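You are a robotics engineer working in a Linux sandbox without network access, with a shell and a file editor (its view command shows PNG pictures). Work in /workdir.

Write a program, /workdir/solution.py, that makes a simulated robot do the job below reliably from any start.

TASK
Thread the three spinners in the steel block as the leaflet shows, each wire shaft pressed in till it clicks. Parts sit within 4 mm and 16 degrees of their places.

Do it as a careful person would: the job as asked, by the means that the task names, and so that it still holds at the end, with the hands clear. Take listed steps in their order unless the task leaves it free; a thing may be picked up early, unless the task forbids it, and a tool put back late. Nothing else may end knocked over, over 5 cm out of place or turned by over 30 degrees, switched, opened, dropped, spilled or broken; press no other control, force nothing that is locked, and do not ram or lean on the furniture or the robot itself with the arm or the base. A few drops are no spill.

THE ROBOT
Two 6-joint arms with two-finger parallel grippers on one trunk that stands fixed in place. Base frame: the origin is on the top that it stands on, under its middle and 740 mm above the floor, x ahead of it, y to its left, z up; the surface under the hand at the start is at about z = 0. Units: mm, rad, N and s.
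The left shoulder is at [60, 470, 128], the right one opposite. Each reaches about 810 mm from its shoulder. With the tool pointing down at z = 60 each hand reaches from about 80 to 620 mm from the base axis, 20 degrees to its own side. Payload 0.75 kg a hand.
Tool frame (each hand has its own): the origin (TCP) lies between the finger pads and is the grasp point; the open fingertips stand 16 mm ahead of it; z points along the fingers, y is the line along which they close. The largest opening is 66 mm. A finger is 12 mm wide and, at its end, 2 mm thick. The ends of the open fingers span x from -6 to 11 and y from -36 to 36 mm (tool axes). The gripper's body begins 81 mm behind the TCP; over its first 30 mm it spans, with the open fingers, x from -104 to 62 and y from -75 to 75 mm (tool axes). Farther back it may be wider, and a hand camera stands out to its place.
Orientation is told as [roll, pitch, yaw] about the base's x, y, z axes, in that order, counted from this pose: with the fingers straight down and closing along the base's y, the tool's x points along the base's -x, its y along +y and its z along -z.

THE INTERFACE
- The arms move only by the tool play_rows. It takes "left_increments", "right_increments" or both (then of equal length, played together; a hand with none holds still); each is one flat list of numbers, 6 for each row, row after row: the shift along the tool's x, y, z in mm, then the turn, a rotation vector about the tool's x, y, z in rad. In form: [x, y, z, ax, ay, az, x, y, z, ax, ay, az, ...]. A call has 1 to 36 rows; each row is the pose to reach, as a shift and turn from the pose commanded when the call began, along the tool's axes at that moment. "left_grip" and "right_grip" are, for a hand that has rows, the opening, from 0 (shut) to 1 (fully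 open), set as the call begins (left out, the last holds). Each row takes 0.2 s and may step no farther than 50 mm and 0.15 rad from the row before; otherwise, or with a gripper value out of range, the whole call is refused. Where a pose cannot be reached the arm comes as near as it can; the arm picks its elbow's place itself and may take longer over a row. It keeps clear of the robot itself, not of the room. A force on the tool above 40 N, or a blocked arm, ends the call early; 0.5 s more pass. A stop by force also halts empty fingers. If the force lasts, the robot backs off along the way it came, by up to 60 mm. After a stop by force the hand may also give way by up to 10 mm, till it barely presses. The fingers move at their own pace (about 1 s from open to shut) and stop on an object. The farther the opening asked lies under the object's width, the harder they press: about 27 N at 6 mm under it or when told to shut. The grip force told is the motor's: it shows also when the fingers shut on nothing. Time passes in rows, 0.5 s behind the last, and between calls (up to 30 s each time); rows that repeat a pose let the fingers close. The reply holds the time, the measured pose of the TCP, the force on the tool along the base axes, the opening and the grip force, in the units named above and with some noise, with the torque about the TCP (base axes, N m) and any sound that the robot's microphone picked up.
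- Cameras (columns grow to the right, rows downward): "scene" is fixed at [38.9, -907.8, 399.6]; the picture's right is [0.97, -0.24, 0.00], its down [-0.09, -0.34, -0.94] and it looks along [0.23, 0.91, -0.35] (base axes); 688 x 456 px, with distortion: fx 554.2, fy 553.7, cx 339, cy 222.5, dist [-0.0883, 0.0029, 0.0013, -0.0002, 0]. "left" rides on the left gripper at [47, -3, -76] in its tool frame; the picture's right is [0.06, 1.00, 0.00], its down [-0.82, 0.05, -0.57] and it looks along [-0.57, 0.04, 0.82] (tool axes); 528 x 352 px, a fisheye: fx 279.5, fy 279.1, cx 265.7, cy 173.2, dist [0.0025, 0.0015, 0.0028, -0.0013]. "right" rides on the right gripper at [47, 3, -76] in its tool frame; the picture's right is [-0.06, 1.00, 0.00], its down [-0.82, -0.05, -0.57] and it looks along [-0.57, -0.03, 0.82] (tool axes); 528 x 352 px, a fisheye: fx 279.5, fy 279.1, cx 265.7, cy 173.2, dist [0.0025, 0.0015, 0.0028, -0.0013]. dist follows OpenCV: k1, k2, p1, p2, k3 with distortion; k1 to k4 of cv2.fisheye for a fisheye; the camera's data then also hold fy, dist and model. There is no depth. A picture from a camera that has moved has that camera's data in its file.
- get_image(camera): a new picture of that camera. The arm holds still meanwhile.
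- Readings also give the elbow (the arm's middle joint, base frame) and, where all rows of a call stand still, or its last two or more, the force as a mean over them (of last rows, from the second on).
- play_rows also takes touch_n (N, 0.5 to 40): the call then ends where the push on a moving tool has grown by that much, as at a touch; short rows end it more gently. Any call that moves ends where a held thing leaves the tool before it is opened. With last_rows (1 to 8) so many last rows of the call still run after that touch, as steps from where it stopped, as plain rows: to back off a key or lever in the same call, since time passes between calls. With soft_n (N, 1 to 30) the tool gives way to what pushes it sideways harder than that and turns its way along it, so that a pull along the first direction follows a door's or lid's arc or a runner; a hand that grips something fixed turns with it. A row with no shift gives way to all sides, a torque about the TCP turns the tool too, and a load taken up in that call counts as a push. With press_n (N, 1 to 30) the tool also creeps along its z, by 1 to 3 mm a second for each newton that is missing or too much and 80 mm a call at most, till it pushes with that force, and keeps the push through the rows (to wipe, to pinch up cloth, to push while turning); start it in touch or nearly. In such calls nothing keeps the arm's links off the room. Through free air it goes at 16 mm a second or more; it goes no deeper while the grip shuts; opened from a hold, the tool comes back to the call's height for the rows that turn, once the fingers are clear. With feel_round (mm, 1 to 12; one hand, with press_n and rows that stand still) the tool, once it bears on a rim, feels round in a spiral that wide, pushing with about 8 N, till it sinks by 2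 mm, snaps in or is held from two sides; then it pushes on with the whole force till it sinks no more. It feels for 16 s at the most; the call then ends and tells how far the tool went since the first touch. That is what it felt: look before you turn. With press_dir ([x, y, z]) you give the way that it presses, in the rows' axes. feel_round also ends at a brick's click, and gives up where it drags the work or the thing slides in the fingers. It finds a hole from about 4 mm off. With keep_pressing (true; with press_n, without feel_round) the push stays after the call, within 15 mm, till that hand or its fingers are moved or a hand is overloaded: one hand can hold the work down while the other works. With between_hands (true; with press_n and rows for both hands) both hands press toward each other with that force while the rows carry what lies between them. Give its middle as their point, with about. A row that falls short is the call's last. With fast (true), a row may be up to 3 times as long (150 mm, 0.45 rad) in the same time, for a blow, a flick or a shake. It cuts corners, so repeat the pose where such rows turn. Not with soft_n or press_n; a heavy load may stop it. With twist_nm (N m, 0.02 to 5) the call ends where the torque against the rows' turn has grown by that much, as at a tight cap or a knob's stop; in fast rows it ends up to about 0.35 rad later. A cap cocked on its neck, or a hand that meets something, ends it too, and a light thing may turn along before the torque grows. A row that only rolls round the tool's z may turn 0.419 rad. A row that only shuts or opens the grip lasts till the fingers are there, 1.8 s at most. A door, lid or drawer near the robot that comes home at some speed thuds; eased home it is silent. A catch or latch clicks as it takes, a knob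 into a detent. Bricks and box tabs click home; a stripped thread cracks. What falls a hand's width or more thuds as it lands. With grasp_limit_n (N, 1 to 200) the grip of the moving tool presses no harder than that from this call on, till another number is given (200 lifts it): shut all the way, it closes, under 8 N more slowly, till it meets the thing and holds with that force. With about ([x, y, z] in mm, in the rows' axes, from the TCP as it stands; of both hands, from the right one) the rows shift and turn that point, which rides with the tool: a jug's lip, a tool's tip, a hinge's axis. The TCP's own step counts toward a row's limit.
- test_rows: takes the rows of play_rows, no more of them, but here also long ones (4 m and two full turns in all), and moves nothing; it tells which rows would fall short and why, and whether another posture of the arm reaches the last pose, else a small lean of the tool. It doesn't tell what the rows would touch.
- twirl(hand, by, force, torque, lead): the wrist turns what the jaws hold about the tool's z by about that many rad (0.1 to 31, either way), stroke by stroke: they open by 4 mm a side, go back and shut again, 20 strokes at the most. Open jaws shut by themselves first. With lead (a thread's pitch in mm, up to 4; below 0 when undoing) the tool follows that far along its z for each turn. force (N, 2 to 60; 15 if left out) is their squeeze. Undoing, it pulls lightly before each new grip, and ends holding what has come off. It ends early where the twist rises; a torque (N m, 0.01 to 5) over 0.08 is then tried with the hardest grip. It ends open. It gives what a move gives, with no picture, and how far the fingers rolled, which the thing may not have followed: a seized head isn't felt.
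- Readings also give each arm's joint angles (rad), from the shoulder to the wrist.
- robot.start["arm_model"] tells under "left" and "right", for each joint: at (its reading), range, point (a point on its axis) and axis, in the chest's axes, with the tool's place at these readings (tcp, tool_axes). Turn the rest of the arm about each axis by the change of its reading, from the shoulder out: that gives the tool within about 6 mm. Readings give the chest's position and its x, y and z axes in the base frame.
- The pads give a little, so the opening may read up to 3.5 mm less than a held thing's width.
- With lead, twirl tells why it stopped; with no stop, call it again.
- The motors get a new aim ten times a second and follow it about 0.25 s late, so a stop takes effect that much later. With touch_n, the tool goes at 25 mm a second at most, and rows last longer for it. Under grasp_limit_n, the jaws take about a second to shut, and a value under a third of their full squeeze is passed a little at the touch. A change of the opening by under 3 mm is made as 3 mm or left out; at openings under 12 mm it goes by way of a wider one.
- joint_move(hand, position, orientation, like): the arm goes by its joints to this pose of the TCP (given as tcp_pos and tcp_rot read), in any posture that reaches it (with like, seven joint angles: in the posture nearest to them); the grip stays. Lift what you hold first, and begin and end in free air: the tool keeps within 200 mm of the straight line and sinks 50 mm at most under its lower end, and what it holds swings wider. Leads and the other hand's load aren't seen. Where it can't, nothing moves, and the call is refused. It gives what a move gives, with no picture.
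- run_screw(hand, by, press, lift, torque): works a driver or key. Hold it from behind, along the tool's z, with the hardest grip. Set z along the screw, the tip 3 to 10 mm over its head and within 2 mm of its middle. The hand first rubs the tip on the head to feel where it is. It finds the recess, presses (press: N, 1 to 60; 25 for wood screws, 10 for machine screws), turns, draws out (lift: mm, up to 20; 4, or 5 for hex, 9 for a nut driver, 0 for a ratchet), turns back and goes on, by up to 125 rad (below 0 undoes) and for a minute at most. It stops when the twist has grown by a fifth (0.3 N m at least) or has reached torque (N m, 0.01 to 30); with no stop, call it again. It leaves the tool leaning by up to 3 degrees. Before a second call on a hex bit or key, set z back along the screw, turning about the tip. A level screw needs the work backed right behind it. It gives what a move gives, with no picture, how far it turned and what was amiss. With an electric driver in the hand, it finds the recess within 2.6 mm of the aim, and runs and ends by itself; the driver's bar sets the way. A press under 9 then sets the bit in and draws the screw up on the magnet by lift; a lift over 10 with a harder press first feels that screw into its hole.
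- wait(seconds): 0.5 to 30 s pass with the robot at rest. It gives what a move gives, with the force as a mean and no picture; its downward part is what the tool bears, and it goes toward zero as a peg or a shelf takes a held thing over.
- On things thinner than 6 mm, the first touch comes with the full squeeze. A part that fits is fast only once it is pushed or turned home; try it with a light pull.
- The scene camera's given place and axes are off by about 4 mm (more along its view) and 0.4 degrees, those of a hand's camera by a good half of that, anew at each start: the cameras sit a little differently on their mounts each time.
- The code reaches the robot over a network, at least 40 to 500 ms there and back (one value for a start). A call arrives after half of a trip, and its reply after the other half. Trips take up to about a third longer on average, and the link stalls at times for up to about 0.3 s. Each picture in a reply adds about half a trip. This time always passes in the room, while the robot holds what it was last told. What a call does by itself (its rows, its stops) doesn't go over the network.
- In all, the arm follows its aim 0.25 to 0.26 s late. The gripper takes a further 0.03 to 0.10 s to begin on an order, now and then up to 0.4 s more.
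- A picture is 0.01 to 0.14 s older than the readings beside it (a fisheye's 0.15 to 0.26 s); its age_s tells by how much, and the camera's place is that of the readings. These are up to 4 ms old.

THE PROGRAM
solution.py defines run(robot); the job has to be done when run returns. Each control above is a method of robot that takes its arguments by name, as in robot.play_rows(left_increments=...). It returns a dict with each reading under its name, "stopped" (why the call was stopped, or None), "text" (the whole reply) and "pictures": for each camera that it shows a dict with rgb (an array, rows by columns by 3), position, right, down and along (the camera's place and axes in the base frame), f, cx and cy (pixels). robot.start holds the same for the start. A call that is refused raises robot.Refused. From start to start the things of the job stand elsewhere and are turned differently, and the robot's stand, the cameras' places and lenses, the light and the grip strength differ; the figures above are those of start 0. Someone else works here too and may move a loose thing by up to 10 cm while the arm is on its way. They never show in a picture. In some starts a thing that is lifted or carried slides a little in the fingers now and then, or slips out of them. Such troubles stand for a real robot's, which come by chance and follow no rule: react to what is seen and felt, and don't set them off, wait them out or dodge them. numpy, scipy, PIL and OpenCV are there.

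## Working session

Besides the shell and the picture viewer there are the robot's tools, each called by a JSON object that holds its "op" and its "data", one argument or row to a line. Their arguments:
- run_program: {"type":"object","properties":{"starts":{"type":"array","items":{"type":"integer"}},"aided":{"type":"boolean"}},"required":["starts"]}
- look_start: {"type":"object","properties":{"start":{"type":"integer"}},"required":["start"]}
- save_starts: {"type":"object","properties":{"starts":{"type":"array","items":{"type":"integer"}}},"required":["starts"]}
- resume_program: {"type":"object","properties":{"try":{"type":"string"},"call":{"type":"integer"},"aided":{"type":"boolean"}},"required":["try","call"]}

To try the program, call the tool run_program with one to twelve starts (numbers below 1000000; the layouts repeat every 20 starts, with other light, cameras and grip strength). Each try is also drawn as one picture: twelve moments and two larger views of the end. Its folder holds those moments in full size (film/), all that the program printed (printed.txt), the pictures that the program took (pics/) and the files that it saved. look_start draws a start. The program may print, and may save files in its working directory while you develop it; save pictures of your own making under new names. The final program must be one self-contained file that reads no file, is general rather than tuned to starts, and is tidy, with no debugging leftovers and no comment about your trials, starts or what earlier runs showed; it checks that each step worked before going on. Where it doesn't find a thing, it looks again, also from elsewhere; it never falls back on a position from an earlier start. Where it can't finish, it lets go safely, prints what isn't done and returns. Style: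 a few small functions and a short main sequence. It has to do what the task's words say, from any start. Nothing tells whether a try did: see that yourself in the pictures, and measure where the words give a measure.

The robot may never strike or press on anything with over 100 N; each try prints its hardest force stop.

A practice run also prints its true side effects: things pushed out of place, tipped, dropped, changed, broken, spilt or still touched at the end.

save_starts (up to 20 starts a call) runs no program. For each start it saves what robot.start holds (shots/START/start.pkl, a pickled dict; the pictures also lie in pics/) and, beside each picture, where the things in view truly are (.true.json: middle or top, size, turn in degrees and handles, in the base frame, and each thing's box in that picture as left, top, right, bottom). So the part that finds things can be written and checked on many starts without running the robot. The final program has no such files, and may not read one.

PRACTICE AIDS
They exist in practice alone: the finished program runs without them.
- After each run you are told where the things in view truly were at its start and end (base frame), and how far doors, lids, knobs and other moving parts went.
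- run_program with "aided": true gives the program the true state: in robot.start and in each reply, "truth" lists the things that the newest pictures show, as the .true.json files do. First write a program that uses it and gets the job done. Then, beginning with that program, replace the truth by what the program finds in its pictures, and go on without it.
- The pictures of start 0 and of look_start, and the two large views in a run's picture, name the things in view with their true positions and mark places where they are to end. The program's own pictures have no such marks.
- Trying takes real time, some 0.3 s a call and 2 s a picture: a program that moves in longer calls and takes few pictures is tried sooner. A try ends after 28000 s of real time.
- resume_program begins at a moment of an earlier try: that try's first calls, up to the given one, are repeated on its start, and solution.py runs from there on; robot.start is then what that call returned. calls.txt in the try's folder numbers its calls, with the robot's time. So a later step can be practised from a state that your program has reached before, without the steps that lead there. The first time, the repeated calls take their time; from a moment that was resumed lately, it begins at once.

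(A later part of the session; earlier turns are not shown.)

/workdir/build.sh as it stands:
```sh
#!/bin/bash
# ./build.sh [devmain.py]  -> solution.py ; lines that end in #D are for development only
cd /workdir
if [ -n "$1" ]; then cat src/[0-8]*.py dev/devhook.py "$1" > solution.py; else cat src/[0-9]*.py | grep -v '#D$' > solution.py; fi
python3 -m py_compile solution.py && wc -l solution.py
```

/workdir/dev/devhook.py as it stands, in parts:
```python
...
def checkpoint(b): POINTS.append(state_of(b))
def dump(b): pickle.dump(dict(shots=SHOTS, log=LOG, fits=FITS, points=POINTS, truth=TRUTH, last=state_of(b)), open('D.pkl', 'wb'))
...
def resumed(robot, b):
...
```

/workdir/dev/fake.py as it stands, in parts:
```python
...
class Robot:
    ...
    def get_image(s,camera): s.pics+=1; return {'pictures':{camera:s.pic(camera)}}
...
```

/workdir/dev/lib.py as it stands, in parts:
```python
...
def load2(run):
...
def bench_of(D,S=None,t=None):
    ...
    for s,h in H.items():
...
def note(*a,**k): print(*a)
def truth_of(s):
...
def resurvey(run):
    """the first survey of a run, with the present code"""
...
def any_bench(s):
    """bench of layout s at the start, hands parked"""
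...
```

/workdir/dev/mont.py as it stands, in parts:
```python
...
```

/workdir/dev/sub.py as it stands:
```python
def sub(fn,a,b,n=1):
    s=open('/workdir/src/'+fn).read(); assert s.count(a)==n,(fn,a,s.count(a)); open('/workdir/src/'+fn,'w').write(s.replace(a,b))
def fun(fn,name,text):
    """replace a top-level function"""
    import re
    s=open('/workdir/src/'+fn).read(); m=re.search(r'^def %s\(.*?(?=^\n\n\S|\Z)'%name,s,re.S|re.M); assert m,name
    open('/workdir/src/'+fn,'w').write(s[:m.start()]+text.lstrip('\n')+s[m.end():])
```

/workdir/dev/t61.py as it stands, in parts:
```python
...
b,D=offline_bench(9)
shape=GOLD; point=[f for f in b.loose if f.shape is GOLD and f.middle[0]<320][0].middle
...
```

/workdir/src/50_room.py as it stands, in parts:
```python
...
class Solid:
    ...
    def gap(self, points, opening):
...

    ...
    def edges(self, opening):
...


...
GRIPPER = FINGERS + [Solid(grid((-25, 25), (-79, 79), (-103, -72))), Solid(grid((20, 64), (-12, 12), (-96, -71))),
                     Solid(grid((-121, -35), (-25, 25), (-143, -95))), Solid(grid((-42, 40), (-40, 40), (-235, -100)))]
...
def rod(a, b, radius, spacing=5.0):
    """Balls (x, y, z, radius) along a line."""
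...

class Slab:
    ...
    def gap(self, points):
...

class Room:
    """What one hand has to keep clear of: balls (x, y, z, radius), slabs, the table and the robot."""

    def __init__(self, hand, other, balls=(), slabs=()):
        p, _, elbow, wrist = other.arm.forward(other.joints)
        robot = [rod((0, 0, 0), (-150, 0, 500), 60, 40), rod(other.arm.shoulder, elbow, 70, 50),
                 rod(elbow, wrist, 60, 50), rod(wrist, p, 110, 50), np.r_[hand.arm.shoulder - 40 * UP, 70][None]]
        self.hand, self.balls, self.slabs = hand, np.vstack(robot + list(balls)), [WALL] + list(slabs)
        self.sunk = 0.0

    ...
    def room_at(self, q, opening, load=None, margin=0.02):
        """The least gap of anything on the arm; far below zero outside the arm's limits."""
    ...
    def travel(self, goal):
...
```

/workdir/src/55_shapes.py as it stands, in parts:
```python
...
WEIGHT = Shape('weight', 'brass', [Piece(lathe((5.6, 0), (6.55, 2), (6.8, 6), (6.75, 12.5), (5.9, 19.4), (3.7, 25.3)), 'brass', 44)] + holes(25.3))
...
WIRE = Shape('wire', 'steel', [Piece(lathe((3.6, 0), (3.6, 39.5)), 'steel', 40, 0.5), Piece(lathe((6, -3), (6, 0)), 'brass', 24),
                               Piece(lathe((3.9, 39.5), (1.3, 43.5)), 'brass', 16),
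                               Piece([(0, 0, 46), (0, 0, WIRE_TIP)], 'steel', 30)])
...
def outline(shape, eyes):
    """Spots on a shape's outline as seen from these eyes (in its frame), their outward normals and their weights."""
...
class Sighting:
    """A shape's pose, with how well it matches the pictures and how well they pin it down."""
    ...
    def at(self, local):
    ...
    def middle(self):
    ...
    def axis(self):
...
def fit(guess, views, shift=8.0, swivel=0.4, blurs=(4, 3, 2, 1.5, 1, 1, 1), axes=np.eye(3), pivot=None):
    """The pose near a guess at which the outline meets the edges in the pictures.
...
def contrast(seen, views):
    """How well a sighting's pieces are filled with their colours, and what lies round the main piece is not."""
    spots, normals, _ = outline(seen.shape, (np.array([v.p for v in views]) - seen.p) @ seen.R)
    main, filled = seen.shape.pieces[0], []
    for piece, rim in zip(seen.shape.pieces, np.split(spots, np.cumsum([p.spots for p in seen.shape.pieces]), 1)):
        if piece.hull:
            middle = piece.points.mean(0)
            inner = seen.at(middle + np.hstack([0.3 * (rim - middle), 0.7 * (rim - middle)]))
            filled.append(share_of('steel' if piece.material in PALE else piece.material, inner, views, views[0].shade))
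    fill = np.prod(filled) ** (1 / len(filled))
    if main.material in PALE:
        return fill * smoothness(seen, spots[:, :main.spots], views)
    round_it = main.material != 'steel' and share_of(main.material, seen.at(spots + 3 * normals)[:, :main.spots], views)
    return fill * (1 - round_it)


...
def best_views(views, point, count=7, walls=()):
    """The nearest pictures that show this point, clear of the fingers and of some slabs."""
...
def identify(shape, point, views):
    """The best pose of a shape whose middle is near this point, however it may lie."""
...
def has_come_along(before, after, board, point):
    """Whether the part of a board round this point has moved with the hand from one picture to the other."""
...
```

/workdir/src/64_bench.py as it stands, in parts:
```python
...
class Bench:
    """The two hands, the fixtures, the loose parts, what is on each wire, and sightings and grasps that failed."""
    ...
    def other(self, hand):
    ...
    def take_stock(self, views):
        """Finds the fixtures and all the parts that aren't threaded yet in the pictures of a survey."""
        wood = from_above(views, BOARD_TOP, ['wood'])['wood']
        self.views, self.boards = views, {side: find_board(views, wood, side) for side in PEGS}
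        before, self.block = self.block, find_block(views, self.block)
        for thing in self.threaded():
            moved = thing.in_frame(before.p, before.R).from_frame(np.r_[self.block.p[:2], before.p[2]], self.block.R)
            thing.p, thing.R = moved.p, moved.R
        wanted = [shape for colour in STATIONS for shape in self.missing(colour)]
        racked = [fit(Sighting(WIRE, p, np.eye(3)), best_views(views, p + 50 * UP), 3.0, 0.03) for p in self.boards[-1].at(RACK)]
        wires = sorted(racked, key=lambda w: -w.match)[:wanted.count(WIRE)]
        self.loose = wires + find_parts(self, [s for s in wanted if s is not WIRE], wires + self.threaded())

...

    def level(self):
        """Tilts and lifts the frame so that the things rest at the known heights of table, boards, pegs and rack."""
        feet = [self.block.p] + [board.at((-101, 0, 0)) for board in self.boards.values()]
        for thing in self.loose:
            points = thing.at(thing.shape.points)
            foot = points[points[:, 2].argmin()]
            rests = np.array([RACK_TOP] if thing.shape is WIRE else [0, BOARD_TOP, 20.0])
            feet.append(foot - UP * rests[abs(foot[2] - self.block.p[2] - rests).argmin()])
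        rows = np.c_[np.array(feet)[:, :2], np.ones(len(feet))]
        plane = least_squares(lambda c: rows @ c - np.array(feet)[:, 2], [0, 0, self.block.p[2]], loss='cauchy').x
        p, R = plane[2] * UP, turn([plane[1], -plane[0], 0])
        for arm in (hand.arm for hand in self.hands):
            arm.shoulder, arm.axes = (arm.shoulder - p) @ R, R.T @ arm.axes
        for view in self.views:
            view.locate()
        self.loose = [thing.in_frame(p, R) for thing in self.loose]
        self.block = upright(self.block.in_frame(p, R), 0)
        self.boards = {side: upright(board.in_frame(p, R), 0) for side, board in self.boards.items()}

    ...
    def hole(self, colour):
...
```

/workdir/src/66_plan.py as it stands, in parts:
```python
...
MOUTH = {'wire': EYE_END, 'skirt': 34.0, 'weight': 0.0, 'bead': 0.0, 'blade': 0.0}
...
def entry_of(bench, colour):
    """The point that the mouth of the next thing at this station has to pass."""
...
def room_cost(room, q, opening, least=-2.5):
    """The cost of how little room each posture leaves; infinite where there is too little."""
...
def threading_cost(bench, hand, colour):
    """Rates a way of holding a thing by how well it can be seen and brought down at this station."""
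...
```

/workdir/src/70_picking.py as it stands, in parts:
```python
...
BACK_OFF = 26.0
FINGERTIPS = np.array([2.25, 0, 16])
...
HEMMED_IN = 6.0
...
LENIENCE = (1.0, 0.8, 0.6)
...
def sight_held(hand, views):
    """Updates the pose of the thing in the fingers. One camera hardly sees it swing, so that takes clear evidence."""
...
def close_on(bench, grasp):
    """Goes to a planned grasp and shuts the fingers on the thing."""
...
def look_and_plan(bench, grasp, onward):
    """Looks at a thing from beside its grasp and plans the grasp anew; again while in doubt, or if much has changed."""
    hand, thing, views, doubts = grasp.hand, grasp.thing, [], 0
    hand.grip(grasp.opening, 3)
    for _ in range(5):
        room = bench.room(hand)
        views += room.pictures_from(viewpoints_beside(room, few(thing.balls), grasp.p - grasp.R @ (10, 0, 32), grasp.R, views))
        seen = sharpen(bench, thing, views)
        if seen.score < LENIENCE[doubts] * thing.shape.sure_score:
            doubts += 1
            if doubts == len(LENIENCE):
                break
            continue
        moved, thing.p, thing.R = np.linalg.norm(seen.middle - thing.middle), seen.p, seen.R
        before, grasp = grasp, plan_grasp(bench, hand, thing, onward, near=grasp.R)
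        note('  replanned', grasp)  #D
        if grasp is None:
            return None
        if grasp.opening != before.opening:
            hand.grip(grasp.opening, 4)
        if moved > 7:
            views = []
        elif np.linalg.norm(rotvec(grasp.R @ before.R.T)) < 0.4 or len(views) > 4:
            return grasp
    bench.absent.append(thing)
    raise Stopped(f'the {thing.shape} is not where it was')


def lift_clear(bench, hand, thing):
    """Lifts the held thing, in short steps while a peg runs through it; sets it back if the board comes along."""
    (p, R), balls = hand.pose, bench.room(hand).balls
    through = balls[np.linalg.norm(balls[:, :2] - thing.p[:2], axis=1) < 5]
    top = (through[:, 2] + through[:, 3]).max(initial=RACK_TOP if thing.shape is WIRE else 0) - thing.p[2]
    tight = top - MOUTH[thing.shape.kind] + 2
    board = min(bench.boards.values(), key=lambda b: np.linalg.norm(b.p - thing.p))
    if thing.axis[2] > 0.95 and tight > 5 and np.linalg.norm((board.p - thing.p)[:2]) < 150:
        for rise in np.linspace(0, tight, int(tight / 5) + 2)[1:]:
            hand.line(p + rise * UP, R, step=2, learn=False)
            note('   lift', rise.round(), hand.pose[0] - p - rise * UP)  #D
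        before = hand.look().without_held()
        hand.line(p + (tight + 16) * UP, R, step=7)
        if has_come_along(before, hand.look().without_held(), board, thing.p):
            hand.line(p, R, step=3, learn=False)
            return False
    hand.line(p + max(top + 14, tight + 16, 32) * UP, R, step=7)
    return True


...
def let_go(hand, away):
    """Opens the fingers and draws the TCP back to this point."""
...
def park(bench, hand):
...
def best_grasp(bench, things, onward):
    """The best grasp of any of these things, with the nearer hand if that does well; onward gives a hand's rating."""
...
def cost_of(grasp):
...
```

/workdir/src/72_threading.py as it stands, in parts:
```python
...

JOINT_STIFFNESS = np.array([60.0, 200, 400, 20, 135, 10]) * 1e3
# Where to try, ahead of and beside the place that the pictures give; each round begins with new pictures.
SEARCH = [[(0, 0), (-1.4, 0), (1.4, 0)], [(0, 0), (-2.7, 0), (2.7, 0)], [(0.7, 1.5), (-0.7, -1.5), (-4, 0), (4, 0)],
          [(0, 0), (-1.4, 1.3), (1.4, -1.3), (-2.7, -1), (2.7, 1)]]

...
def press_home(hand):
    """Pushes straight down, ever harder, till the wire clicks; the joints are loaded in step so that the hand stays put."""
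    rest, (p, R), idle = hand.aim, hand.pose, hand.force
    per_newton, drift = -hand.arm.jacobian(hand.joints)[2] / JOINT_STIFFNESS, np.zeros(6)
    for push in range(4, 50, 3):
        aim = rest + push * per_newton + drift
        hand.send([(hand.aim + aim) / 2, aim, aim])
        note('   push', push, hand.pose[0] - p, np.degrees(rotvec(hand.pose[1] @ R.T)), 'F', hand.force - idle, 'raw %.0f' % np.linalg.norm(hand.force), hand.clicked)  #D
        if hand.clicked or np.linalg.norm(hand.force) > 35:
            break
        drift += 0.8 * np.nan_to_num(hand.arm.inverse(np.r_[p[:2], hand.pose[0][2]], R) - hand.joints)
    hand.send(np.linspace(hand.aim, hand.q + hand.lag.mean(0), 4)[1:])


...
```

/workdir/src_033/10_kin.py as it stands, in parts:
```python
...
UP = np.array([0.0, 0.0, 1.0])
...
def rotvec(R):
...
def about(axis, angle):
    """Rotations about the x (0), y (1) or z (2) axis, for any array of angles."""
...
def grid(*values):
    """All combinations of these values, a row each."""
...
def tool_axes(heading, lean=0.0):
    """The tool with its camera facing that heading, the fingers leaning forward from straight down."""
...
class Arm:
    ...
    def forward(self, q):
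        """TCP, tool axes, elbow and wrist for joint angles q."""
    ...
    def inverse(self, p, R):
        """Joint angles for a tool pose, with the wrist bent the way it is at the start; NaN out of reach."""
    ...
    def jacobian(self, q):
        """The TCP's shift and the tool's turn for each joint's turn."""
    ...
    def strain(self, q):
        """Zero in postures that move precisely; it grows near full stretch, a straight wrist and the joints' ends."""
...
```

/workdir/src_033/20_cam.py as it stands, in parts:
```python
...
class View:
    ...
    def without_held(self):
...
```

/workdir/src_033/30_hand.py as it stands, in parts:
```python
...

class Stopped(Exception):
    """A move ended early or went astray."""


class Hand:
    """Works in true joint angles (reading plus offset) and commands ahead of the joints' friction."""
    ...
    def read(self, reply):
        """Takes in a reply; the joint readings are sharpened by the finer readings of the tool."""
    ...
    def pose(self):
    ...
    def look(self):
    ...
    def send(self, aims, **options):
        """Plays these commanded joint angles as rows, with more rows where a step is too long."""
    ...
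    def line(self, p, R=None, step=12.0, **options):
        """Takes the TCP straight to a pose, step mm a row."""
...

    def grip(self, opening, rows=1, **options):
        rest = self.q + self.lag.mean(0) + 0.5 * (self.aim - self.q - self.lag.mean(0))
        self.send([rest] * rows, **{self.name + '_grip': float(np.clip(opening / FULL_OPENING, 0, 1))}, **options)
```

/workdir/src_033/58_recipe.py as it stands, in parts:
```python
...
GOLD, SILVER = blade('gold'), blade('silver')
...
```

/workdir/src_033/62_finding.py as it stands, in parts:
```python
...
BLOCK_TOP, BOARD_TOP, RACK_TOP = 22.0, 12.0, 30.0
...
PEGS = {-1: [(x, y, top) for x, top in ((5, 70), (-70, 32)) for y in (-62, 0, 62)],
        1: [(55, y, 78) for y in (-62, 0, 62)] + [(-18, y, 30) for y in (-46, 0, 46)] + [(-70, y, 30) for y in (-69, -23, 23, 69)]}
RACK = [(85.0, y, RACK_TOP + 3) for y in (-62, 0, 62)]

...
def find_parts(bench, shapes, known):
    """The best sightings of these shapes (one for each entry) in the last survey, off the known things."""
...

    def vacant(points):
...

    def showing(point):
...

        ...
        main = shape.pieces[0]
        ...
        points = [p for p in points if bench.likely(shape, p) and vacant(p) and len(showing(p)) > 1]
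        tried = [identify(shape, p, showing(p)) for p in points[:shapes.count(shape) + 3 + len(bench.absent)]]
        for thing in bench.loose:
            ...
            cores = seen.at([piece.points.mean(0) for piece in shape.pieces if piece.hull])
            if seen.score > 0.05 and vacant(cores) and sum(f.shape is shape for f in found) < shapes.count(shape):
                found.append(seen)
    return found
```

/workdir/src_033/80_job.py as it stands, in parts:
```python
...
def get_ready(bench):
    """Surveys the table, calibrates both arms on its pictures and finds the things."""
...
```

```bash
cd /workdir && python3 - <<'E'
import sys; sys.path.insert(0,'dev')
from sub import *
sub('55_shapes.py','''    spots, normals, _ = outline(seen.shape, (np.array([v.p for v in views]) - seen.p) @ seen.R)
    main, filled = seen.shape.pieces[0], []
''','''    spots, normals, weights = outline(seen.shape, (np.array([v.p for v in views]) - seen.p) @ seen.R)
    main, filled = seen.shape.pieces[0], []
''')
sub('55_shapes.py','''    fill = np.prod(filled) ** (1 / len(filled))
''','''    fill = np.prod(filled) ** (1 / len(filled))
    if seen.shape.kind == 'blade':
        sleeve_in_sight = weights[:, main.spots:main.spots + seen.shape.pieces[1].spots].mean()
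        fill *= min(0.6 + 1.3 * sleeve_in_sight, 1)
''')
sub('70_picking.py','''        moved, thing.p, thing.R = np.linalg.norm(seen.middle - thing.middle), seen.p, seen.R
''','''        moved, tipped = np.linalg.norm(seen.middle - thing.middle), seen.axis @ thing.axis < 0.9
        thing.p, thing.R = seen.p, seen.R
''')
sub('70_picking.py','''        elif np.linalg.norm(rotvec(grasp.R @ before.R.T)) < 0.4 or len(views) > 4:''','''        elif len(views) > 4 or not (tipped or np.linalg.norm(rotvec(grasp.R @ before.R.T)) > 0.4):''')
sub('70_picking.py','''        if seen.score < LENIENCE[doubts] * thing.shape.sure_score:''','''        if seen.score < LENIENCE[doubts] * thing.shape.sure_score or not bench.admits(seen):''')
sub('64_bench.py','''    def level(self):''','''    def admits(self, seen):
        """Whether a sighting lies above the table and before the leaflet, whose print shows parts, too."""
        points = seen.at(seen.shape.points)
        return self.leaflet.gap(points).min() > -3.5 and points[:, 2].min() > self.block.p[2] - 6

    def level(self):''')
sub('62_finding.py','''        tried = [identify(shape, p, showing(p)) for p in points[:shapes.count(shape) + 3 + len(bench.absent)]]''','''        spare = (7 if shape is SILVER else 3) + len(bench.absent)
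        tried = [identify(shape, p, showing(p)) for p in points[:shapes.count(shape) + spare]]''')
sub('62_finding.py','''            if seen.score > 0.05 and vacant(cores) and sum(f.shape is shape for f in found) < shapes.count(shape):
''','''            wanted = sum(other.shape is shape for other in found) < shapes.count(shape)
            if wanted and seen.score > 0.05 and vacant(cores) and bench.admits(seen):
''')
E
cat dev/t59.py; cat dev/t64.py
```

```text
"""survey check against truth"""
from lib import *
KIND={'brass bullet weight':'weight','spinner blade':'blade','spinner skirt':'skirt','spinner bead':'bead'}
for s in map(int,sys.argv[1:]):
    t=time.time(); b,D=offline_bench(s,redo=True); F=b.loose; bad=''
    for T in D['truth']:
        if T['name'] in KIND:
            d,f=min([(np.linalg.norm(f.middle[:2]-T['centre'][:2]),f) for f in F if f.shape.kind==KIND[T['name']]],key=lambda x:x[0]); tilt=np.degrees(np.arccos(f.axis[2]))
            if d>16 or (f.shape.kind!='bead' and abs(tilt-T.get('tilt',0))>10): bad+=' BAD %s d%.0f tilt %.0f/%s'%(f.shape,d,tilt,T.get('tilt'))
    print(s,'%.0fs'%(time.time()-t),len(F),bad,flush=True)
from lib import *
import lib
_id=identify
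def identify(shape,p,views):
    s=_id(shape,p,views)
    if shape is SILVER: print('   ',shape,p,'->',s.middle,'score %.2f match %.2f'%(s.score,s.match),'tilt %.0f'%np.degrees(np.arccos(s.axis[2])),len(views),'leaflet gap %.0f'%B.leaflet.gap(s.at(shape.points)).min(),'low %.0f'%s.at(shape.points)[:,2].min())
    return s
lib.identify=identify
for run in sys.argv[1:]:
    D=load2(run); B=bench_of(D,D['points'][0]); print(run,B.leaflet.middle,B.leaflet.axes[:,0])
    b,D=resurvey(run)
```

```bash
cd /workdir/dev && cat > t74.py <<'E'
"""first surveys of runs against the truth of their layout"""
import os; os.environ['OPENBLAS_NUM_THREADS']='1'
from lib import *
KIND={'brass bullet weight':'weight','spinner blade':'blade','spinner skirt':'skirt','spinner bead':'bead'}
for run in sys.argv[1:]:
    t=time.time(); b,D=resurvey(run); F=b.loose; bad=''; TT={}
    for n in range(28):
        for T in (D.get('truth') or {}).get(n) or []:
            if 'centre' in T: TT[tuple(T['centre'])]=T
    TT=list(TT.values()) or truth_of(int(run.split('start')[1])); used=[]
    for T in TT:
        if T['name'] in KIND:
            d,f=min([(np.linalg.norm(f.middle[:2]-T['centre'][:2]),f) for f in F if f.shape.kind==KIND[T['name']]],key=lambda x:x[0]); tilt=np.degrees(np.arccos(f.axis[2])); used.append(f)
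            if d>22 or (f.shape.kind!='bead' and abs(tilt-T.get('tilt',0))>10): bad+=' BAD %s d%.0f tilt %.0f/%s at %s'%(f.shape,d,tilt,T.get('tilt'),T['centre'])
    print(run,'%.0fs'%(time.time()-t),len(F),'unmatched',[str(f.shape) for f in F if f not in used and f.shape is not WIRE],'blades',['%.2f'%f.score for f in F if f.shape.kind=='blade'],bad,flush=True)
E
R=$(cd ../runs; ls -d 032_* 034_* | grep -v 125); A=$(echo $R | cut -d' ' -f1-11); B=$(echo $R | cut -d' ' -f12-); (python3 t74.py $A > /tmp/a.txt 2>&1 & python3 t74.py $B > /tmp/b.txt 2>&1; wait); cat /tmp/a.txt /tmp/b.txt
```

```text
032_start1 17s 19 unmatched ['white bead'] blades ['0.36', '0.33', '0.28'] 
032_start10 18s 19 unmatched ['white bead'] blades ['0.41', '0.29', '0.53'] 
032_start12 17s 19 unmatched ['white bead'] blades ['0.49', '0.39', '0.52'] 
032_start13 19s 19 unmatched ['white bead'] blades ['0.51', '0.43', '0.50'] 
032_start14 17s 19 unmatched ['white bead'] blades ['0.41', '0.35', '0.33'] 
032_start15 16s 19 unmatched ['white bead'] blades ['0.44', '0.36', '0.52']  BAD brass weight d7 tilt 156/0 at [429.0, 354.0, 25.0]
032_start16 18s 19 unmatched ['white bead'] blades ['0.40', '0.24', '0.52'] 
032_start17 17s 19 unmatched ['white bead'] blades ['0.51', '0.38', '0.38'] 
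032_start18 15s 19 unmatched ['white bead'] blades ['0.43', '0.30', '0.25']  BAD brass weight d13 tilt 116/90 at [256.0, 165.0, 7.0]
032_start19 17s 19 unmatched ['white bead'] blades ['0.52', '0.43', '0.52'] 
032_start2 17s 19 unmatched ['white bead'] blades ['0.35', '0.30', '0.39'] 
032_start6 15s 19 unmatched ['white bead'] blades ['0.49', '0.40', '0.39'] 
034_start122 18s 19 unmatched ['white bead'] blades ['0.47', '0.39', '0.34'] 
034_start124 15s 19 unmatched ['brass weight', 'silver blade'] blades ['0.40', '0.38', '0.09']  BAD gold blade d84 tilt 65/30 at [365.0, -281.0, 11.0] BAD brass weight d167 tilt 1/90 at [471.0, 178.0, 7.0]
034_start130 17s 19 unmatched ['white bead'] blades ['0.52', '0.46', '0.59'] 
034_start132 20s 19 unmatched ['white bead'] blades ['0.38', '0.32', '0.47'] 
034_start134 16s 19 unmatched ['white bead'] blades ['0.50', '0.47', '0.47'] 
034_start135 16s 19 unmatched ['white bead'] blades ['0.48', '0.39', '0.53'] 
034_start136 20s 19 unmatched [] blades ['0.30', '0.19', '0.53'] 
034_start138 18s 19 unmatched [] blades ['0.50', '0.38', '0.43']  BAD brass weight d13 tilt 110/90 at [256.0, 165.0, 7.0] BAD brass weight d13 tilt 14/0 at [391.0, 157.0, 25.0]
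034_start139 18s 19 unmatched ['white bead'] blades ['0.50', '0.42', '0.50'] 
```

```bash
cd /workdir/dev && export OPENBLAS_NUM_THREADS=1; python3 t64.py 034_start124; python3 - <<'E'
from lib import *
D=load2('034_start124'); b=bench_of(D,D['points'][0])
for x in b.loose:
    if x.shape.kind in('weight','blade'): print(x.shape,x.p,'gap %.1f low %.1f'%(b.leaflet.gap(x.at(x.shape.points)).min(),x.at(x.shape.points)[:,2].min()))
b,D=resurvey('034_start124'); print(b.block.p)
for x in b.loose:
    if x.shape.kind in('weight','blade'): print(x.shape,x.p,'%.2f'%x.score,'gap %.1f low %.1f'%(b.leaflet.gap(x.at(x.shape.points)).min(),x.at(x.shape.points)[:,2].min()))
E
```

```text
034_start124 [568.3  -39.22 -49.61] [ 0.87  0.02 -0.5 ]
    silver blade [ 366. -284.   19.] -> [ 371.1  -281.89   12.62] score 0.57 match 0.68 tilt 33 7 leaflet gap 83 low -0
    silver blade [ 492. -125.   19.] -> [ 493.86 -125.98   15.85] score 0.12 match 0.52 tilt 83 7 leaflet gap -20 low 0
    silver blade [ 198. -368.   40.] -> [ 205.4  -361.24   40.47] score 0.09 match 0.39 tilt 38 4 leaflet gap 250 low 29
    silver blade [ 192. -326.   28.] -> [ 175.41 -339.58   16.01] score 0.06 match 0.39 tilt 43 7 leaflet gap 262 low 6
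    silver blade [ 186. -422.    8.] -> [ 185.1  -415.55   16.64] score 0.01 match 0.39 tilt 104 6 leaflet gap 252 low 7
    silver blade [ 342. -401.    8.] -> [ 347.08 -391.48    3.13] score 0.07 match 0.30 tilt 69 7 leaflet gap 120 low -9
    silver blade [ 480.   76.   19.] -> [ 488.29   75.85   12.46] score 0.02 match 0.50 tilt 98 7 leaflet gap -21 low 4
    silver blade [ 558. -257.   40.] -> [ 544.92 -251.25   42.08] score 0.01 match 0.30 tilt 36 7 leaflet gap -20 low 28
gold blade [ 387.57 -198.73    3.77] gap 75.0 low 0.2
gold blade [ 276.26 -205.45   14.61] gap 178.0 low 11.7
brass weight [ 261.73  241.06   12.06] gap 183.7 low 11.9
brass weight [ 403.18  330.55   12.02] gap 151.9 low 11.9
brass weight [ 458.75  176.86    7.09] gap -1.7 low 0.3
silver blade [ 349.42 -283.81   13.73] gap 82.7 low -0.3
[317.83 -45.88  -0.22]
gold blade [ 387.56 -198.73    3.76] 0.40 gap 75.0 low 0.2
gold blade [ 276.26 -205.46   14.61] 0.38 gap 178.0 low 11.7
brass weight [ 261.73  241.08   12.07] 0.67 gap 183.7 low 11.9
brass weight [ 403.18  330.54   12.02] 0.51 gap 151.9 low 11.9
brass weight [ 346.08 -284.04    9.07] 0.25 gap 120.7 low 8.8
silver blade [ 208.6  -339.7    39.69] 0.09 gap 249.9 low 29.2
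```

```bash
cd /workdir && python3 - <<'E'
import sys; sys.path.insert(0,'dev')
from sub import *
sub('64_bench.py','''        points = seen.at(seen.shape.points)
        return self.leaflet.gap(points).min() > -3.5 and points[:, 2].min() > self.block.p[2] - 6
''','''        points = seen.at(seen.shape.points)
        lowest = points[:, 2].min() - self.block.p[2]
        return lowest > -6 and self.leaflet.gap(points).min() > (-8 if lowest < 4 else -2)
''')
E
cd dev;  export OPENBLAS_NUM_THREADS=1; python3 t74.py 034_start124 032_start15 & python3 - <<'E'
from lib import *
import lib
D=load2('034_start139'); n=len(D['shots']); L=open('/workdir/runs/034_start139/log.txt').read().splitlines()
import re
ts=[int(l.split()[0]) for l in L if '!!!!!' in l]; print(ts)
for t in ts[-4:]:
    ks=[k for k,s in enumerate(D['shots']) if s['t']>t][:28]
    S=[p for p in D['points'] if p['t']<=t][-1]; b=bench_of(D,S); b.loose=[x for x in b.loose if x.shape is not SILVER]
    b.take_stock([D['view'](k) for k in ks])
    for x in b.loose:
        if x.shape is SILVER: print(t,x.p,'%.2f'%x.score,'gap %.1f low %.1f'%(b.leaflet.gap(x.at(x.shape.points)).min(),x.at(x.shape.points)[:,2].min()))
E
wait
```

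```text
034_start124 17s 19 unmatched [] blades ['0.40', '0.38', '0.57']  BAD brass weight d0 tilt 79/90 at [471.0, 178.0, 7.0]
032_start15 17s 19 unmatched ['white bead'] blades ['0.44', '0.36', '0.52']  BAD brass weight d7 tilt 156/0 at [429.0, 354.0, 25.0]
[841, 1140, 2365, 2513, 2700]
1140 [ 286.5  -352.05   15.51] 0.58 gap 102.7 low 12.6
2365 [ 286.1  -353.27   14.77] 0.45 gap 103.5 low 11.8
2513 [ 286.16 -353.3    14.73] 0.58 gap 103.0 low 11.8
2700 [ 285.93 -353.32   15.28] 0.54 gap 103.3 low 12.3
```

```bash
cd /workdir && python3 - <<'E'
import sys; sys.path.insert(0,'dev')
from sub import *
sub('50_room.py','''class Room:
''','''def arm_balls(arm, q):
    """Balls that fill an arm and its gripper in this posture."""
    p, R, elbow, wrist = arm.forward(q)
    points = np.vstack([solid.edges(20) for solid in GRIPPER])
    points = points[np.unique(points // 22, axis=0, return_index=True)[1]]
    return np.vstack([rod(arm.shoulder, elbow, 70, 50), rod(elbow, wrist, 60, 50),
                      np.c_[p + points @ R.T, np.interp(points[:, 2], (-80, 16), (24, 12))]])


class Room:
''')
sub('50_room.py','''        p, _, elbow, wrist = other.arm.forward(other.joints)
        robot = [rod((0, 0, 0), (-150, 0, 500), 60, 40), rod(other.arm.shoulder, elbow, 70, 50),
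                 rod(elbow, wrist, 60, 50), rod(wrist, p, 110, 50), np.r_[hand.arm.shoulder - 40 * UP, 70][None]]
''','''        robot = [rod((0, 0, 0), (-150, 0, 500), 60, 40), np.r_[hand.arm.shoulder - 40 * UP, 70], arm_balls(other.arm, other.joints)]
''')
sub('30_hand.py','''

class Stopped(Exception):''','''JOINT_STIFFNESS = np.array([60.0, 200, 400, 20, 135, 10]) * 1e3


class Stopped(Exception):''')
sub('72_threading.py','''JOINT_STIFFNESS = np.array([60.0, 200, 400, 20, 135, 10]) * 1e3
''','')
sub('30_hand.py','''    def grip(self, opening''','''    def per_newton(self):
        """How far the command has to lead the joints for each newton of a push straight down."""
        return -self.arm.jacobian(self.joints)[2] / JOINT_STIFFNESS

    def ease_off(self):
        self.send(np.linspace(self.aim, self.q + self.lag.mean(0), 4)[1:])

    def grip(self, opening''')
sub('72_threading.py','''-hand.arm.jacobian(hand.joints)[2] / JOINT_STIFFNESS, np.zeros(6)''','''hand.per_newton(), np.zeros(6)''')
sub('72_threading.py','''    hand.send(np.linspace(hand.aim, hand.q + hand.lag.mean(0), 4)[1:])
''','''    hand.ease_off()
''')
fun('70_picking.py','lift_clear','''def peg_in(bench, thing):
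    """How far above an upright thing's foot the peg ends that runs through it, and its board; 0 and None without one."""
    for side, board in bench.boards.items():
        for x, y, top in PEGS[side] + RACK * (side < 0):
            if thing.axis[2] > 0.95 and np.linalg.norm((board.at((x, y, 0)) - thing.p)[:2]) < 5:
                return top - thing.p[2], board
    return 0.0, None


def lift_clear(bench, hand, thing):
    """Lifts the held thing, in short steps while a peg runs through it, and sees that the board stays behind."""
    (p, R), (top, board) = hand.pose, peg_in(bench, thing)
    tight = max(top - MOUTH[thing.shape.kind], 0)
    if board:
        for rise in np.linspace(0, tight + 2, int(tight / 5) + 2)[1:]:
            hand.line(p + rise * UP, R, step=2, learn=False)
            note('   lift', rise.round(), hand.pose[0] - p - rise * UP)  #D
        before = hand.look().without_held()
        hand.line(p + (tight + 18) * UP, R, step=7)
        if has_come_along(before, hand.look().without_held(), board, thing.p):
            hand.line(p, R, step=3, learn=False)
            let_go(hand, p - BACK_OFF * R[:, 2])
            raise Stopped(f'the {thing.shape} sticks on its peg')
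    for colour, stack in bench.stacks.items():
        if stack and np.linalg.norm((thing.p - stack[0].p)[:2]) < 5:
            top = entry_of(bench, colour)[2] - thing.p[2]
    hand.line(p + max(top + 14, tight + 18, 32) * UP, R, step=7)


def hold_board(bench, grasp, board):
    """Presses the other hand's fingertips on a board beside a planned grasp; tells whether there was a way."""
    hand, taker = bench.other(grasp.hand), grasp.hand.arm
    room = bench.room(hand)
    room.balls = np.vstack([room.balls] + [arm_balls(taker, taker.inverse(grasp.p + rise * UP, grasp.R)) for rise in (0, 30, 60)])
    spots = board.at(grid(np.arange(-100, 101, 20), np.arange(-90, 91, 20), BOARD_TOP))
    far, R = np.linalg.norm(spots - grasp.p, axis=1), tool_axes(*np.radians(grid(np.arange(0, 360, 20), (20, 35, 50, 60))).T)
    j, k = grid(np.flatnonzero(far < 130), np.arange(len(R))).astype(int).T
    p = spots[j] - R[k] @ FINGERTIPS
    low, high = (hand.arm.inverse(p + rise * UP, R[k]) for rise in (9, 40))
    cost = far[j] / 15 + np.maximum(room_cost(room, low, 0.0), room_cost(room, high, 0.0)) + hand.arm.strain(low)
    best = np.nan_to_num(cost, nan=np.inf, posinf=np.inf).argmin()
    note(' hold', spots[j[best]], 'far %.0f cost %.1f' % (far[j[best]], cost[best]), 'slant %.0f' % np.degrees(np.arccos(-R[k[best], 2, 2])))  #D
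    if not np.isfinite(cost[best]):
        return False
    hand.grip(0, 6)
    bench.room(hand).travel(high[best])
    for rise in (15, 5, -1):
        hand.line(p[best] + rise * UP, R[k[best]], step=4, learn=rise > 5)
    hand.send(hand.aim + np.outer((3, 6, 9, 12, 12), hand.per_newton()))
    note('  holding', hand.pose[0] - p[best], hand.force)  #D
    return True
''')
fun('70_picking.py','pick_up','''def grasp_and_lift(bench, planned, onward):
    """Takes a loose thing and lifts it off whatever it is on, unless a close look speaks against the planned grasp."""
    hand, thing, grasp = planned.hand, planned.thing, look_and_plan(bench, planned, onward)
    if cost_of(grasp) > max(planned.cost + 3, HEMMED_IN):
        park(bench, hand)
        return False
    bench.missed.append(grasp)
    hand.held = close_on(bench, grasp)
    bench.loose.remove(thing)
    lift_clear(bench, hand, thing)
    sight_held(hand, [hand.look()])
    bench.missed.pop()
    return True


def pick_up(bench, grasp, onward):
    """Takes a thing if it can. The other hand holds the board down for a weight, which binds on its pin."""
    board, helper = peg_in(bench, grasp.thing)[1], bench.other(grasp.hand)
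    failed_before = any(np.linalg.norm(missed.thing.p - grasp.thing.p) < 12 for missed in bench.missed)
    if not (board and (grasp.thing.shape is WEIGHT or failed_before) and hold_board(bench, grasp, board)):
        return grasp_and_lift(bench, grasp, onward)
    taken = grasp_and_lift(bench, grasp, onward)
    helper.ease_off()
    helper.line(helper.pose[0] + 35 * UP, step=6)
    park(bench, helper)
    return taken
''')
sub('62_finding.py','''RACK = [(85.0, y, RACK_TOP + 3) for y in (-62, 0, 62)]''','''RACK = [(85.0, y, RACK_TOP) for y in (-62, 0, 62)]''')
sub('64_bench.py','''        racked = [fit(Sighting(WIRE, p, np.eye(3)), best_views(views, p + 50 * UP), 3.0, 0.03) for p in self.boards[-1].at(RACK)]''','''        racked = [fit(Sighting(WIRE, p + 3 * UP, np.eye(3)), best_views(views, p + 53 * UP), 3.0, 0.03)
                  for p in self.boards[-1].at(RACK)]''')
E
cat > dev/t75.py <<'E'
import os; os.environ['OPENBLAS_NUM_THREADS']='1'
from lib import *
for s in range(20):
    b,D=any_bench(s)
    d=lambda x:min(np.linalg.norm((bd.at((px,py,0))-x.p)[:2]) for side,bd in b.boards.items() for px,py,t in PEGS[side]+RACK*(side<0))
    print(s,' '.join('%s%.0f'%(x.shape.kind[:2],d(x)) for x in b.loose if d(x)<12 and x.axis[2]>.9))
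E
cd dev; python3 t75.py
```

```text
0 wi0 wi0 wi0 be1 be1 be1 be0 be1 be1
1 wi1 wi0 wi0 be0 be0 be0 be0 be0 be1 be0
2 wi1 wi1 wi0 sk5 be0 be0 be0 be0 be1 be1 be1
3 wi0 wi0 wi0 be0 be0 be0 be0 be1 be1 be0
4 wi0 wi0 wi0 be0 be0 be0 be1 be1 be1 be0
5 wi0 wi1 wi0 be0 be0 be1 be1 be1 be1 be1
6 wi0 wi0 wi0 sk0 be1 be1 be1 be0 be1 be1 be1
7 wi1 wi1 wi1 be0 be0 be0 be0 be1 be1 be0
8 wi0 wi0 wi1 be1 be0 be1 be0 be1 be1
9 wi0 wi0 wi0 sk0 be0 be0 be0 be0 be0 be1 be0
10 wi0 wi0 wi1 be0 be0 be0 be0 be0 be0 be0
11 wi0 wi0 wi0 be0 be0 be0 be0 be1 be1 be1
12 wi1 wi1 wi1 be0 be0 be0 be0 be0 be1 be0
13 wi0 wi0 wi0 sk0 be1 be0 be1 be1 be0 be1 be1
14 wi0 wi0 wi1 be0 be0 be0 be0 be1 be0 be0
15 wi1 wi1 wi1 sk1 be0 be0 be0 be0 be1 be1 be0
16 wi0 wi0 wi0 sk1 we3 be0 be0 be0 be0 be0 be0 be0
17 wi1 wi1 wi1 be0 be0 be0 be0 be0 be1 be0
18 wi1 wi0 wi0 sk1 be0 be0 be0 be0 be1 be1 be0
19 wi0 wi0 wi0 be0 be0 be0 be0 be0 be0 be0
```

```bash
cd /workdir && python3 - <<'E'
import sys; sys.path.insert(0,'dev')
from sub import *
sub('70_picking.py','''thing.p)[:2]) < 5:
                return top''','''thing.p)[:2]) < 6.5:
                return top''')
sub('70_picking.py','''"""How far above an upright thing's foot the peg ends that runs through it, and its board; 0 and None without one."""''','''"""If a thing sits on a peg or in the rack: how far above its foot that ends, and the board. Else 0 and None."""''')
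E
cat > dev/m10.py <<'E'

def run(robot):
    bench = Bench((Hand(robot, 'left'), Hand(robot, 'right')))
    try:
        if not resumed(robot, bench): get_ready(bench)
        checkpoint(bench)
        thing = max([t for t in bench.loose if t.shape is WEIGHT], key=lambda t: t.p[2])
        bench.stacks['green'] = [Sighting(WIRE, bench.hole('green') + 3 * UP, np.eye(3))]
        onward = lambda h: threading_cost(bench, h, 'green')
        grasp = best_grasp(bench, [thing], onward); note(grasp)
        note(pick_up(bench, grasp, onward(grasp.hand)))
        note([(t['name'][-6:], t['centre'], t.get('tilt')) for t in robot.get_image(camera='scene')['truth'] if 'centre' in t and t['centre'][1] > 100])
    except Exception: note(traceback.format_exc()); print(traceback.format_exc()[-600:])
    finally: dump(bench)
E
./build.sh dev/m10.py; cd dev; export OPENBLAS_NUM_THREADS=1; (python3 t59.py 0 1 2 3 4 5 > /tmp/a.txt & python3 t59.py 6 7 8 9 10 11 > /tmp/b.txt; wait); cat /tmp/a.txt /tmp/b.txt; python3 t75.py | head -12 | cut -c1-60
```

```text
2337 solution.py
0 18s 19 
1 18s 19 
2 18s 19 
3 17s 19 
4 16s 19  BAD brass weight d1 tilt 79/90
5 17s 19 
6 18s 19 
7 17s 19 
8 18s 19 
9 16s 19  BAD gold blade d3 tilt 102/45
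10 16s 19 
11 17s 19  BAD orange skirt d17 tilt 105/102
0 wi0 wi0 wi0 be1 be1 be1 be0 be1 be0 be1
1 wi1 wi0 wi0 be0 be0 be0 be0 be0 be1 be0
2 wi1 wi1 wi0 sk5 be0 be0 be0 be0 be1 be1 be1
3 wi0 wi0 wi0 be0 be0 be0 be0 be1 be1 be0
4 wi0 wi0 wi0 be0 be0 be0 be1 be1 be1 be0
5 wi0 wi1 wi0 be0 be0 be1 be1 be1 be1 be1
6 wi0 wi0 wi0 sk0 be1 be1 be1 be0 be1 be1 be1
7 wi1 wi1 wi1 be0 be0 be0 be0 be1 be1 be0
8 wi0 wi0 wi1 be1 be0 be1 be0 be1 be1 be1
9 wi0 wi0 wi0 sk0 be0 be0 be0 be0 be0 be1 be0
10 wi0 wi0 wi1 be0 be0 be0 be0 be0 be0 be0
11 wi0 wi0 wi0 be0 be0 be0 be0 be1 be1 be1
```

{"op": "resume_program", "data": {
  "try": "035_start156",
  "call": 62,
  "aided": true
}}

```text
start 156: the program ran to its end; ended at 193 s after 29 calls; force stops 0; side effects: ws body11 is still touched; picture: runs/037_start156/film.png
truly, at the start (base frame, mm): steel threading block middle [289.0, -59.0, 11.0], turned 178.0 degrees; spinner skirt middle [346.0, 231.0, 36.0], turned 0.0 degrees; brass bullet weight middle [295.0, 173.0, 30.0], turned -172.0 degrees; spinner bead middle [261.0, -343.0, 26.0], turned -83.0 degrees; spinner bead middle [249.0, -252.0, 26.0], turned -83.0 degrees; spinner blade middle [431.0, -269.0, 11.0], turned -93.0 degrees; spinner bead middle [304.0, -268.0, 26.0], turned -83.0 degrees; spinner skirt middle [372.0, 172.0, 41.0], turned -89.0 degrees; brass bullet weight middle [295.0, 280.0, 25.0], turned 19.0 degrees; spinner bead middle [310.0, -314.0, 26.0], turned -83.0 degrees; spinner blade middle [273.0, -393.0, 9.0], turned 2.0 degrees; spinner bead middle [243.0, -207.0, 26.0], turned -83.0 degrees; spinner skirt middle [318.0, 400.0, 12.0], turned -35.0 degrees; brass bullet weight middle [384.0, 353.0, 7.0], turned -178.0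 degrees; spinner bead middle [298.0, -223.0, 26.0], turned -83.0 degrees; spinner blade middle [337.0, -358.0, 11.0], turned -172.0 degrees
truly, at the end (base frame, mm): steel threading block middle [289.0, -59.0, 11.0], turned 178.0 degrees; spinner skirt middle [339.0, 236.0, 58.0], turned 10.0 degrees; brass bullet weight middle [297.0, 170.0, 61.0], turned -138.0 degrees; spinner bead middle [261.0, -343.0, 26.0], turned -83.0 degrees; spinner bead middle [249.0, -252.0, 26.0], turned -83.0 degrees; spinner blade middle [431.0, -269.0, 11.0], turned -93.0 degrees; spinner bead middle [304.0, -268.0, 26.0], turned -83.0 degrees; spinner skirt middle [375.0, 185.0, 58.0], turned -77.0 degrees; brass bullet weight middle [286.0, 276.0, 56.0], turned 25.0 degrees; spinner bead middle [310.0, -314.0, 26.0], turned -83.0 degrees; spinner blade middle [273.0, -393.0, 9.0], turned 2.0 degrees; spinner bead middle [243.0, -207.0, 26.0], turned -83.0 degrees; spinner bead middle [298.0, -223.0, 26.0], turned -83.0 degrees; spinner blade middle [337.0, -358.0, 11.0], turned -172.0 degrees; spinner bead middle [255.0, -298.0, 26.0], turned -83.0 degrees; wire shaft middle [435.0, 324.0, 101.0], turned -82.0 degrees
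```

```bash
cd /workdir; cat runs/037_start156/log.txt | cut -c1-420
```

```text
  128 resumed 128.0 128.0
  128 left brass weight at [306.7 169.7  15.9] tilt 1 cost 0.6 w14 op27 lean 50 slant 51 pad [ 2.5 10.5]
  128  hold [358.4 139.9  12.0] far 70 cost 4.9 slant 60
  145   holding [2.7 1.7 6.8] [-3.4 -5.4 20.8]
  156   sharpen brass weight score 0.56 match 0.59 moved [-1.6 -0.0  1.5] turned 1.2 tilt 0.0 low 17.4 #0
  156   replanned left brass weight at [304.8 169.8  17.4] tilt 0 cost 0.5 w14 op27 lean 50 slant 50 pad [2.5 8.0]
  168   shut 12.8 off [ 0.4 -1.8 -0.4] [ 0.1  0.0 -0.1]
  168   in hand y 1.8 #1
  171    lift 6.0 [-0.2 -0.3 -5.6]
  173    lift 11.0 [ -0.9   3.1 -11.1]
  177    lift 17.0 [ -2.0   3.9 -16.3]
  180   along [ 1.1 17.7 22.8 23.1]
  182    loose score 0.44 match 0.56 moved [ 0.4  0.7 -1.6] turned [-2.4 -4.6  0.3] 
  182   held score 0.41 match 0.51 moved [ 0.0  0.6 -1.5] turned [-2.7 -0.0 -0.0] y 0.62 lean 50 op 12.5 #2
  193 True
  193 [(' skirt', [339.0, 236.0, 58.0], 10), ('weight', [297.0, 170.0, 60.0], 6), (' skirt', [375.0, 185.0, 58.0], 9), ('weight', [286.0, 276.0, 56.0], 10), (' shaft', [435.0, 324.0, 101.0], 10)]
```

View /workdir/runs/037_start156/film.png

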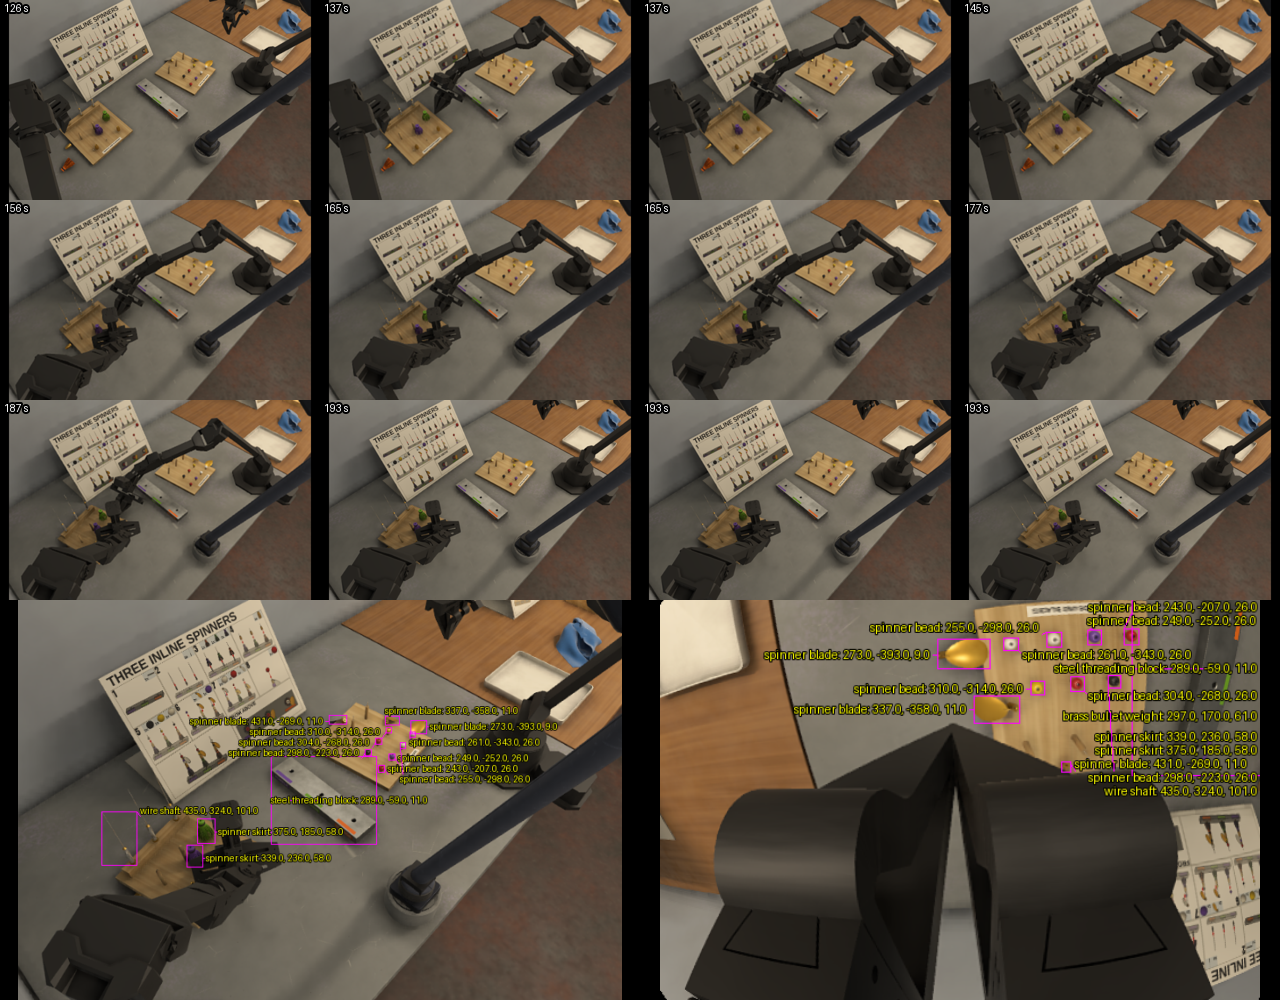

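```bash
cd /workdir
python3 - <<'E'
import sys; sys.path.insert(0,'dev')
from sub import *
sub('70_picking.py','''np.outer((3, 6, 9, 12, 12), hand.per_newton())''','''np.outer((3, 6, 10, 14, 18, 22, 22), hand.per_newton())''')
sub('70_picking.py','''grid(np.arange(-100, 101, 20), np.arange(-90, 91, 20), BOARD_TOP)''','''grid(np.arange(-90, 91, 15), np.arange(-75, 76, 15), BOARD_TOP)''')
sub('70_picking.py','''far[j] / 15''','''far[j] / 8''')
sub('70_picking.py','''far < 130''','''far < 110''')
E
cat > dev/m10.py <<'E'

def run(robot):
    bench = Bench((Hand(robot, 'left'), Hand(robot, 'right')))
    try:
        if not resumed(robot, bench): get_ready(bench)
        checkpoint(bench)
        bench.loose = [t for t in bench.loose if t.shape.kind != 'wire']
        thing = max([t for t in bench.loose if t.shape is WEIGHT], key=lambda t: t.p[2])
        bench.stacks['green'] = [Sighting(WIRE, bench.hole('green') + 3 * UP, np.eye(3))]
        onward = lambda h: threading_cost(bench, h, 'green')
        grasp = best_grasp(bench, [thing], onward); note(grasp)
        hold_board(bench, grasp, bench.boards[-1]); helper = bench.other(grasp.hand)
        grasp = look_and_plan(bench, grasp, onward(grasp.hand)); hand = grasp.hand
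        hand.held = close_on(bench, grasp)
        p, R = hand.pose; pivot = thing.at(7 * UP); room = bench.room(hand, but=thing)
        A = np.radians(np.arange(-40, 41, 10)); T = about(2, A)
        note('room', room.room_at(hand.arm.inverse(pivot + T @ (p - pivot) + 5 * UP, T @ R), 14))
        def to(rise, spin=0, show=True):
            T = about(2, np.radians(spin)); goal = pivot + T @ (p - pivot) + rise * UP
            hand.line(goal, T @ R, step=2, learn=False)
            truth = robot.get_image(camera='scene')['truth'] if show else []
            note('   at', round(rise), spin, hand.pose[0] - goal + rise * UP, 'F', hand.force, [(t['name'][-6:], t['centre'], t.get('tilt')) for t in truth if 'centre' in t and t['centre'][1] > 100 and t['centre'][1] < 200])
        to(8, 0, False); to(16); to(24); to(24)
        for k in range(8):
            for s in (15, -15):
                to(min(hand.pose[0][2] - p[2] + 24, 45), s, s < 0)
            if hand.pose[0][2] - p[2] > 25: break
        to(hand.pose[0][2] - p[2])
    except Exception: note(traceback.format_exc()); print(traceback.format_exc()[-600:])
    finally: dump(bench)
E
./build.sh dev/m10.py
```

```text
2353 solution.py
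```

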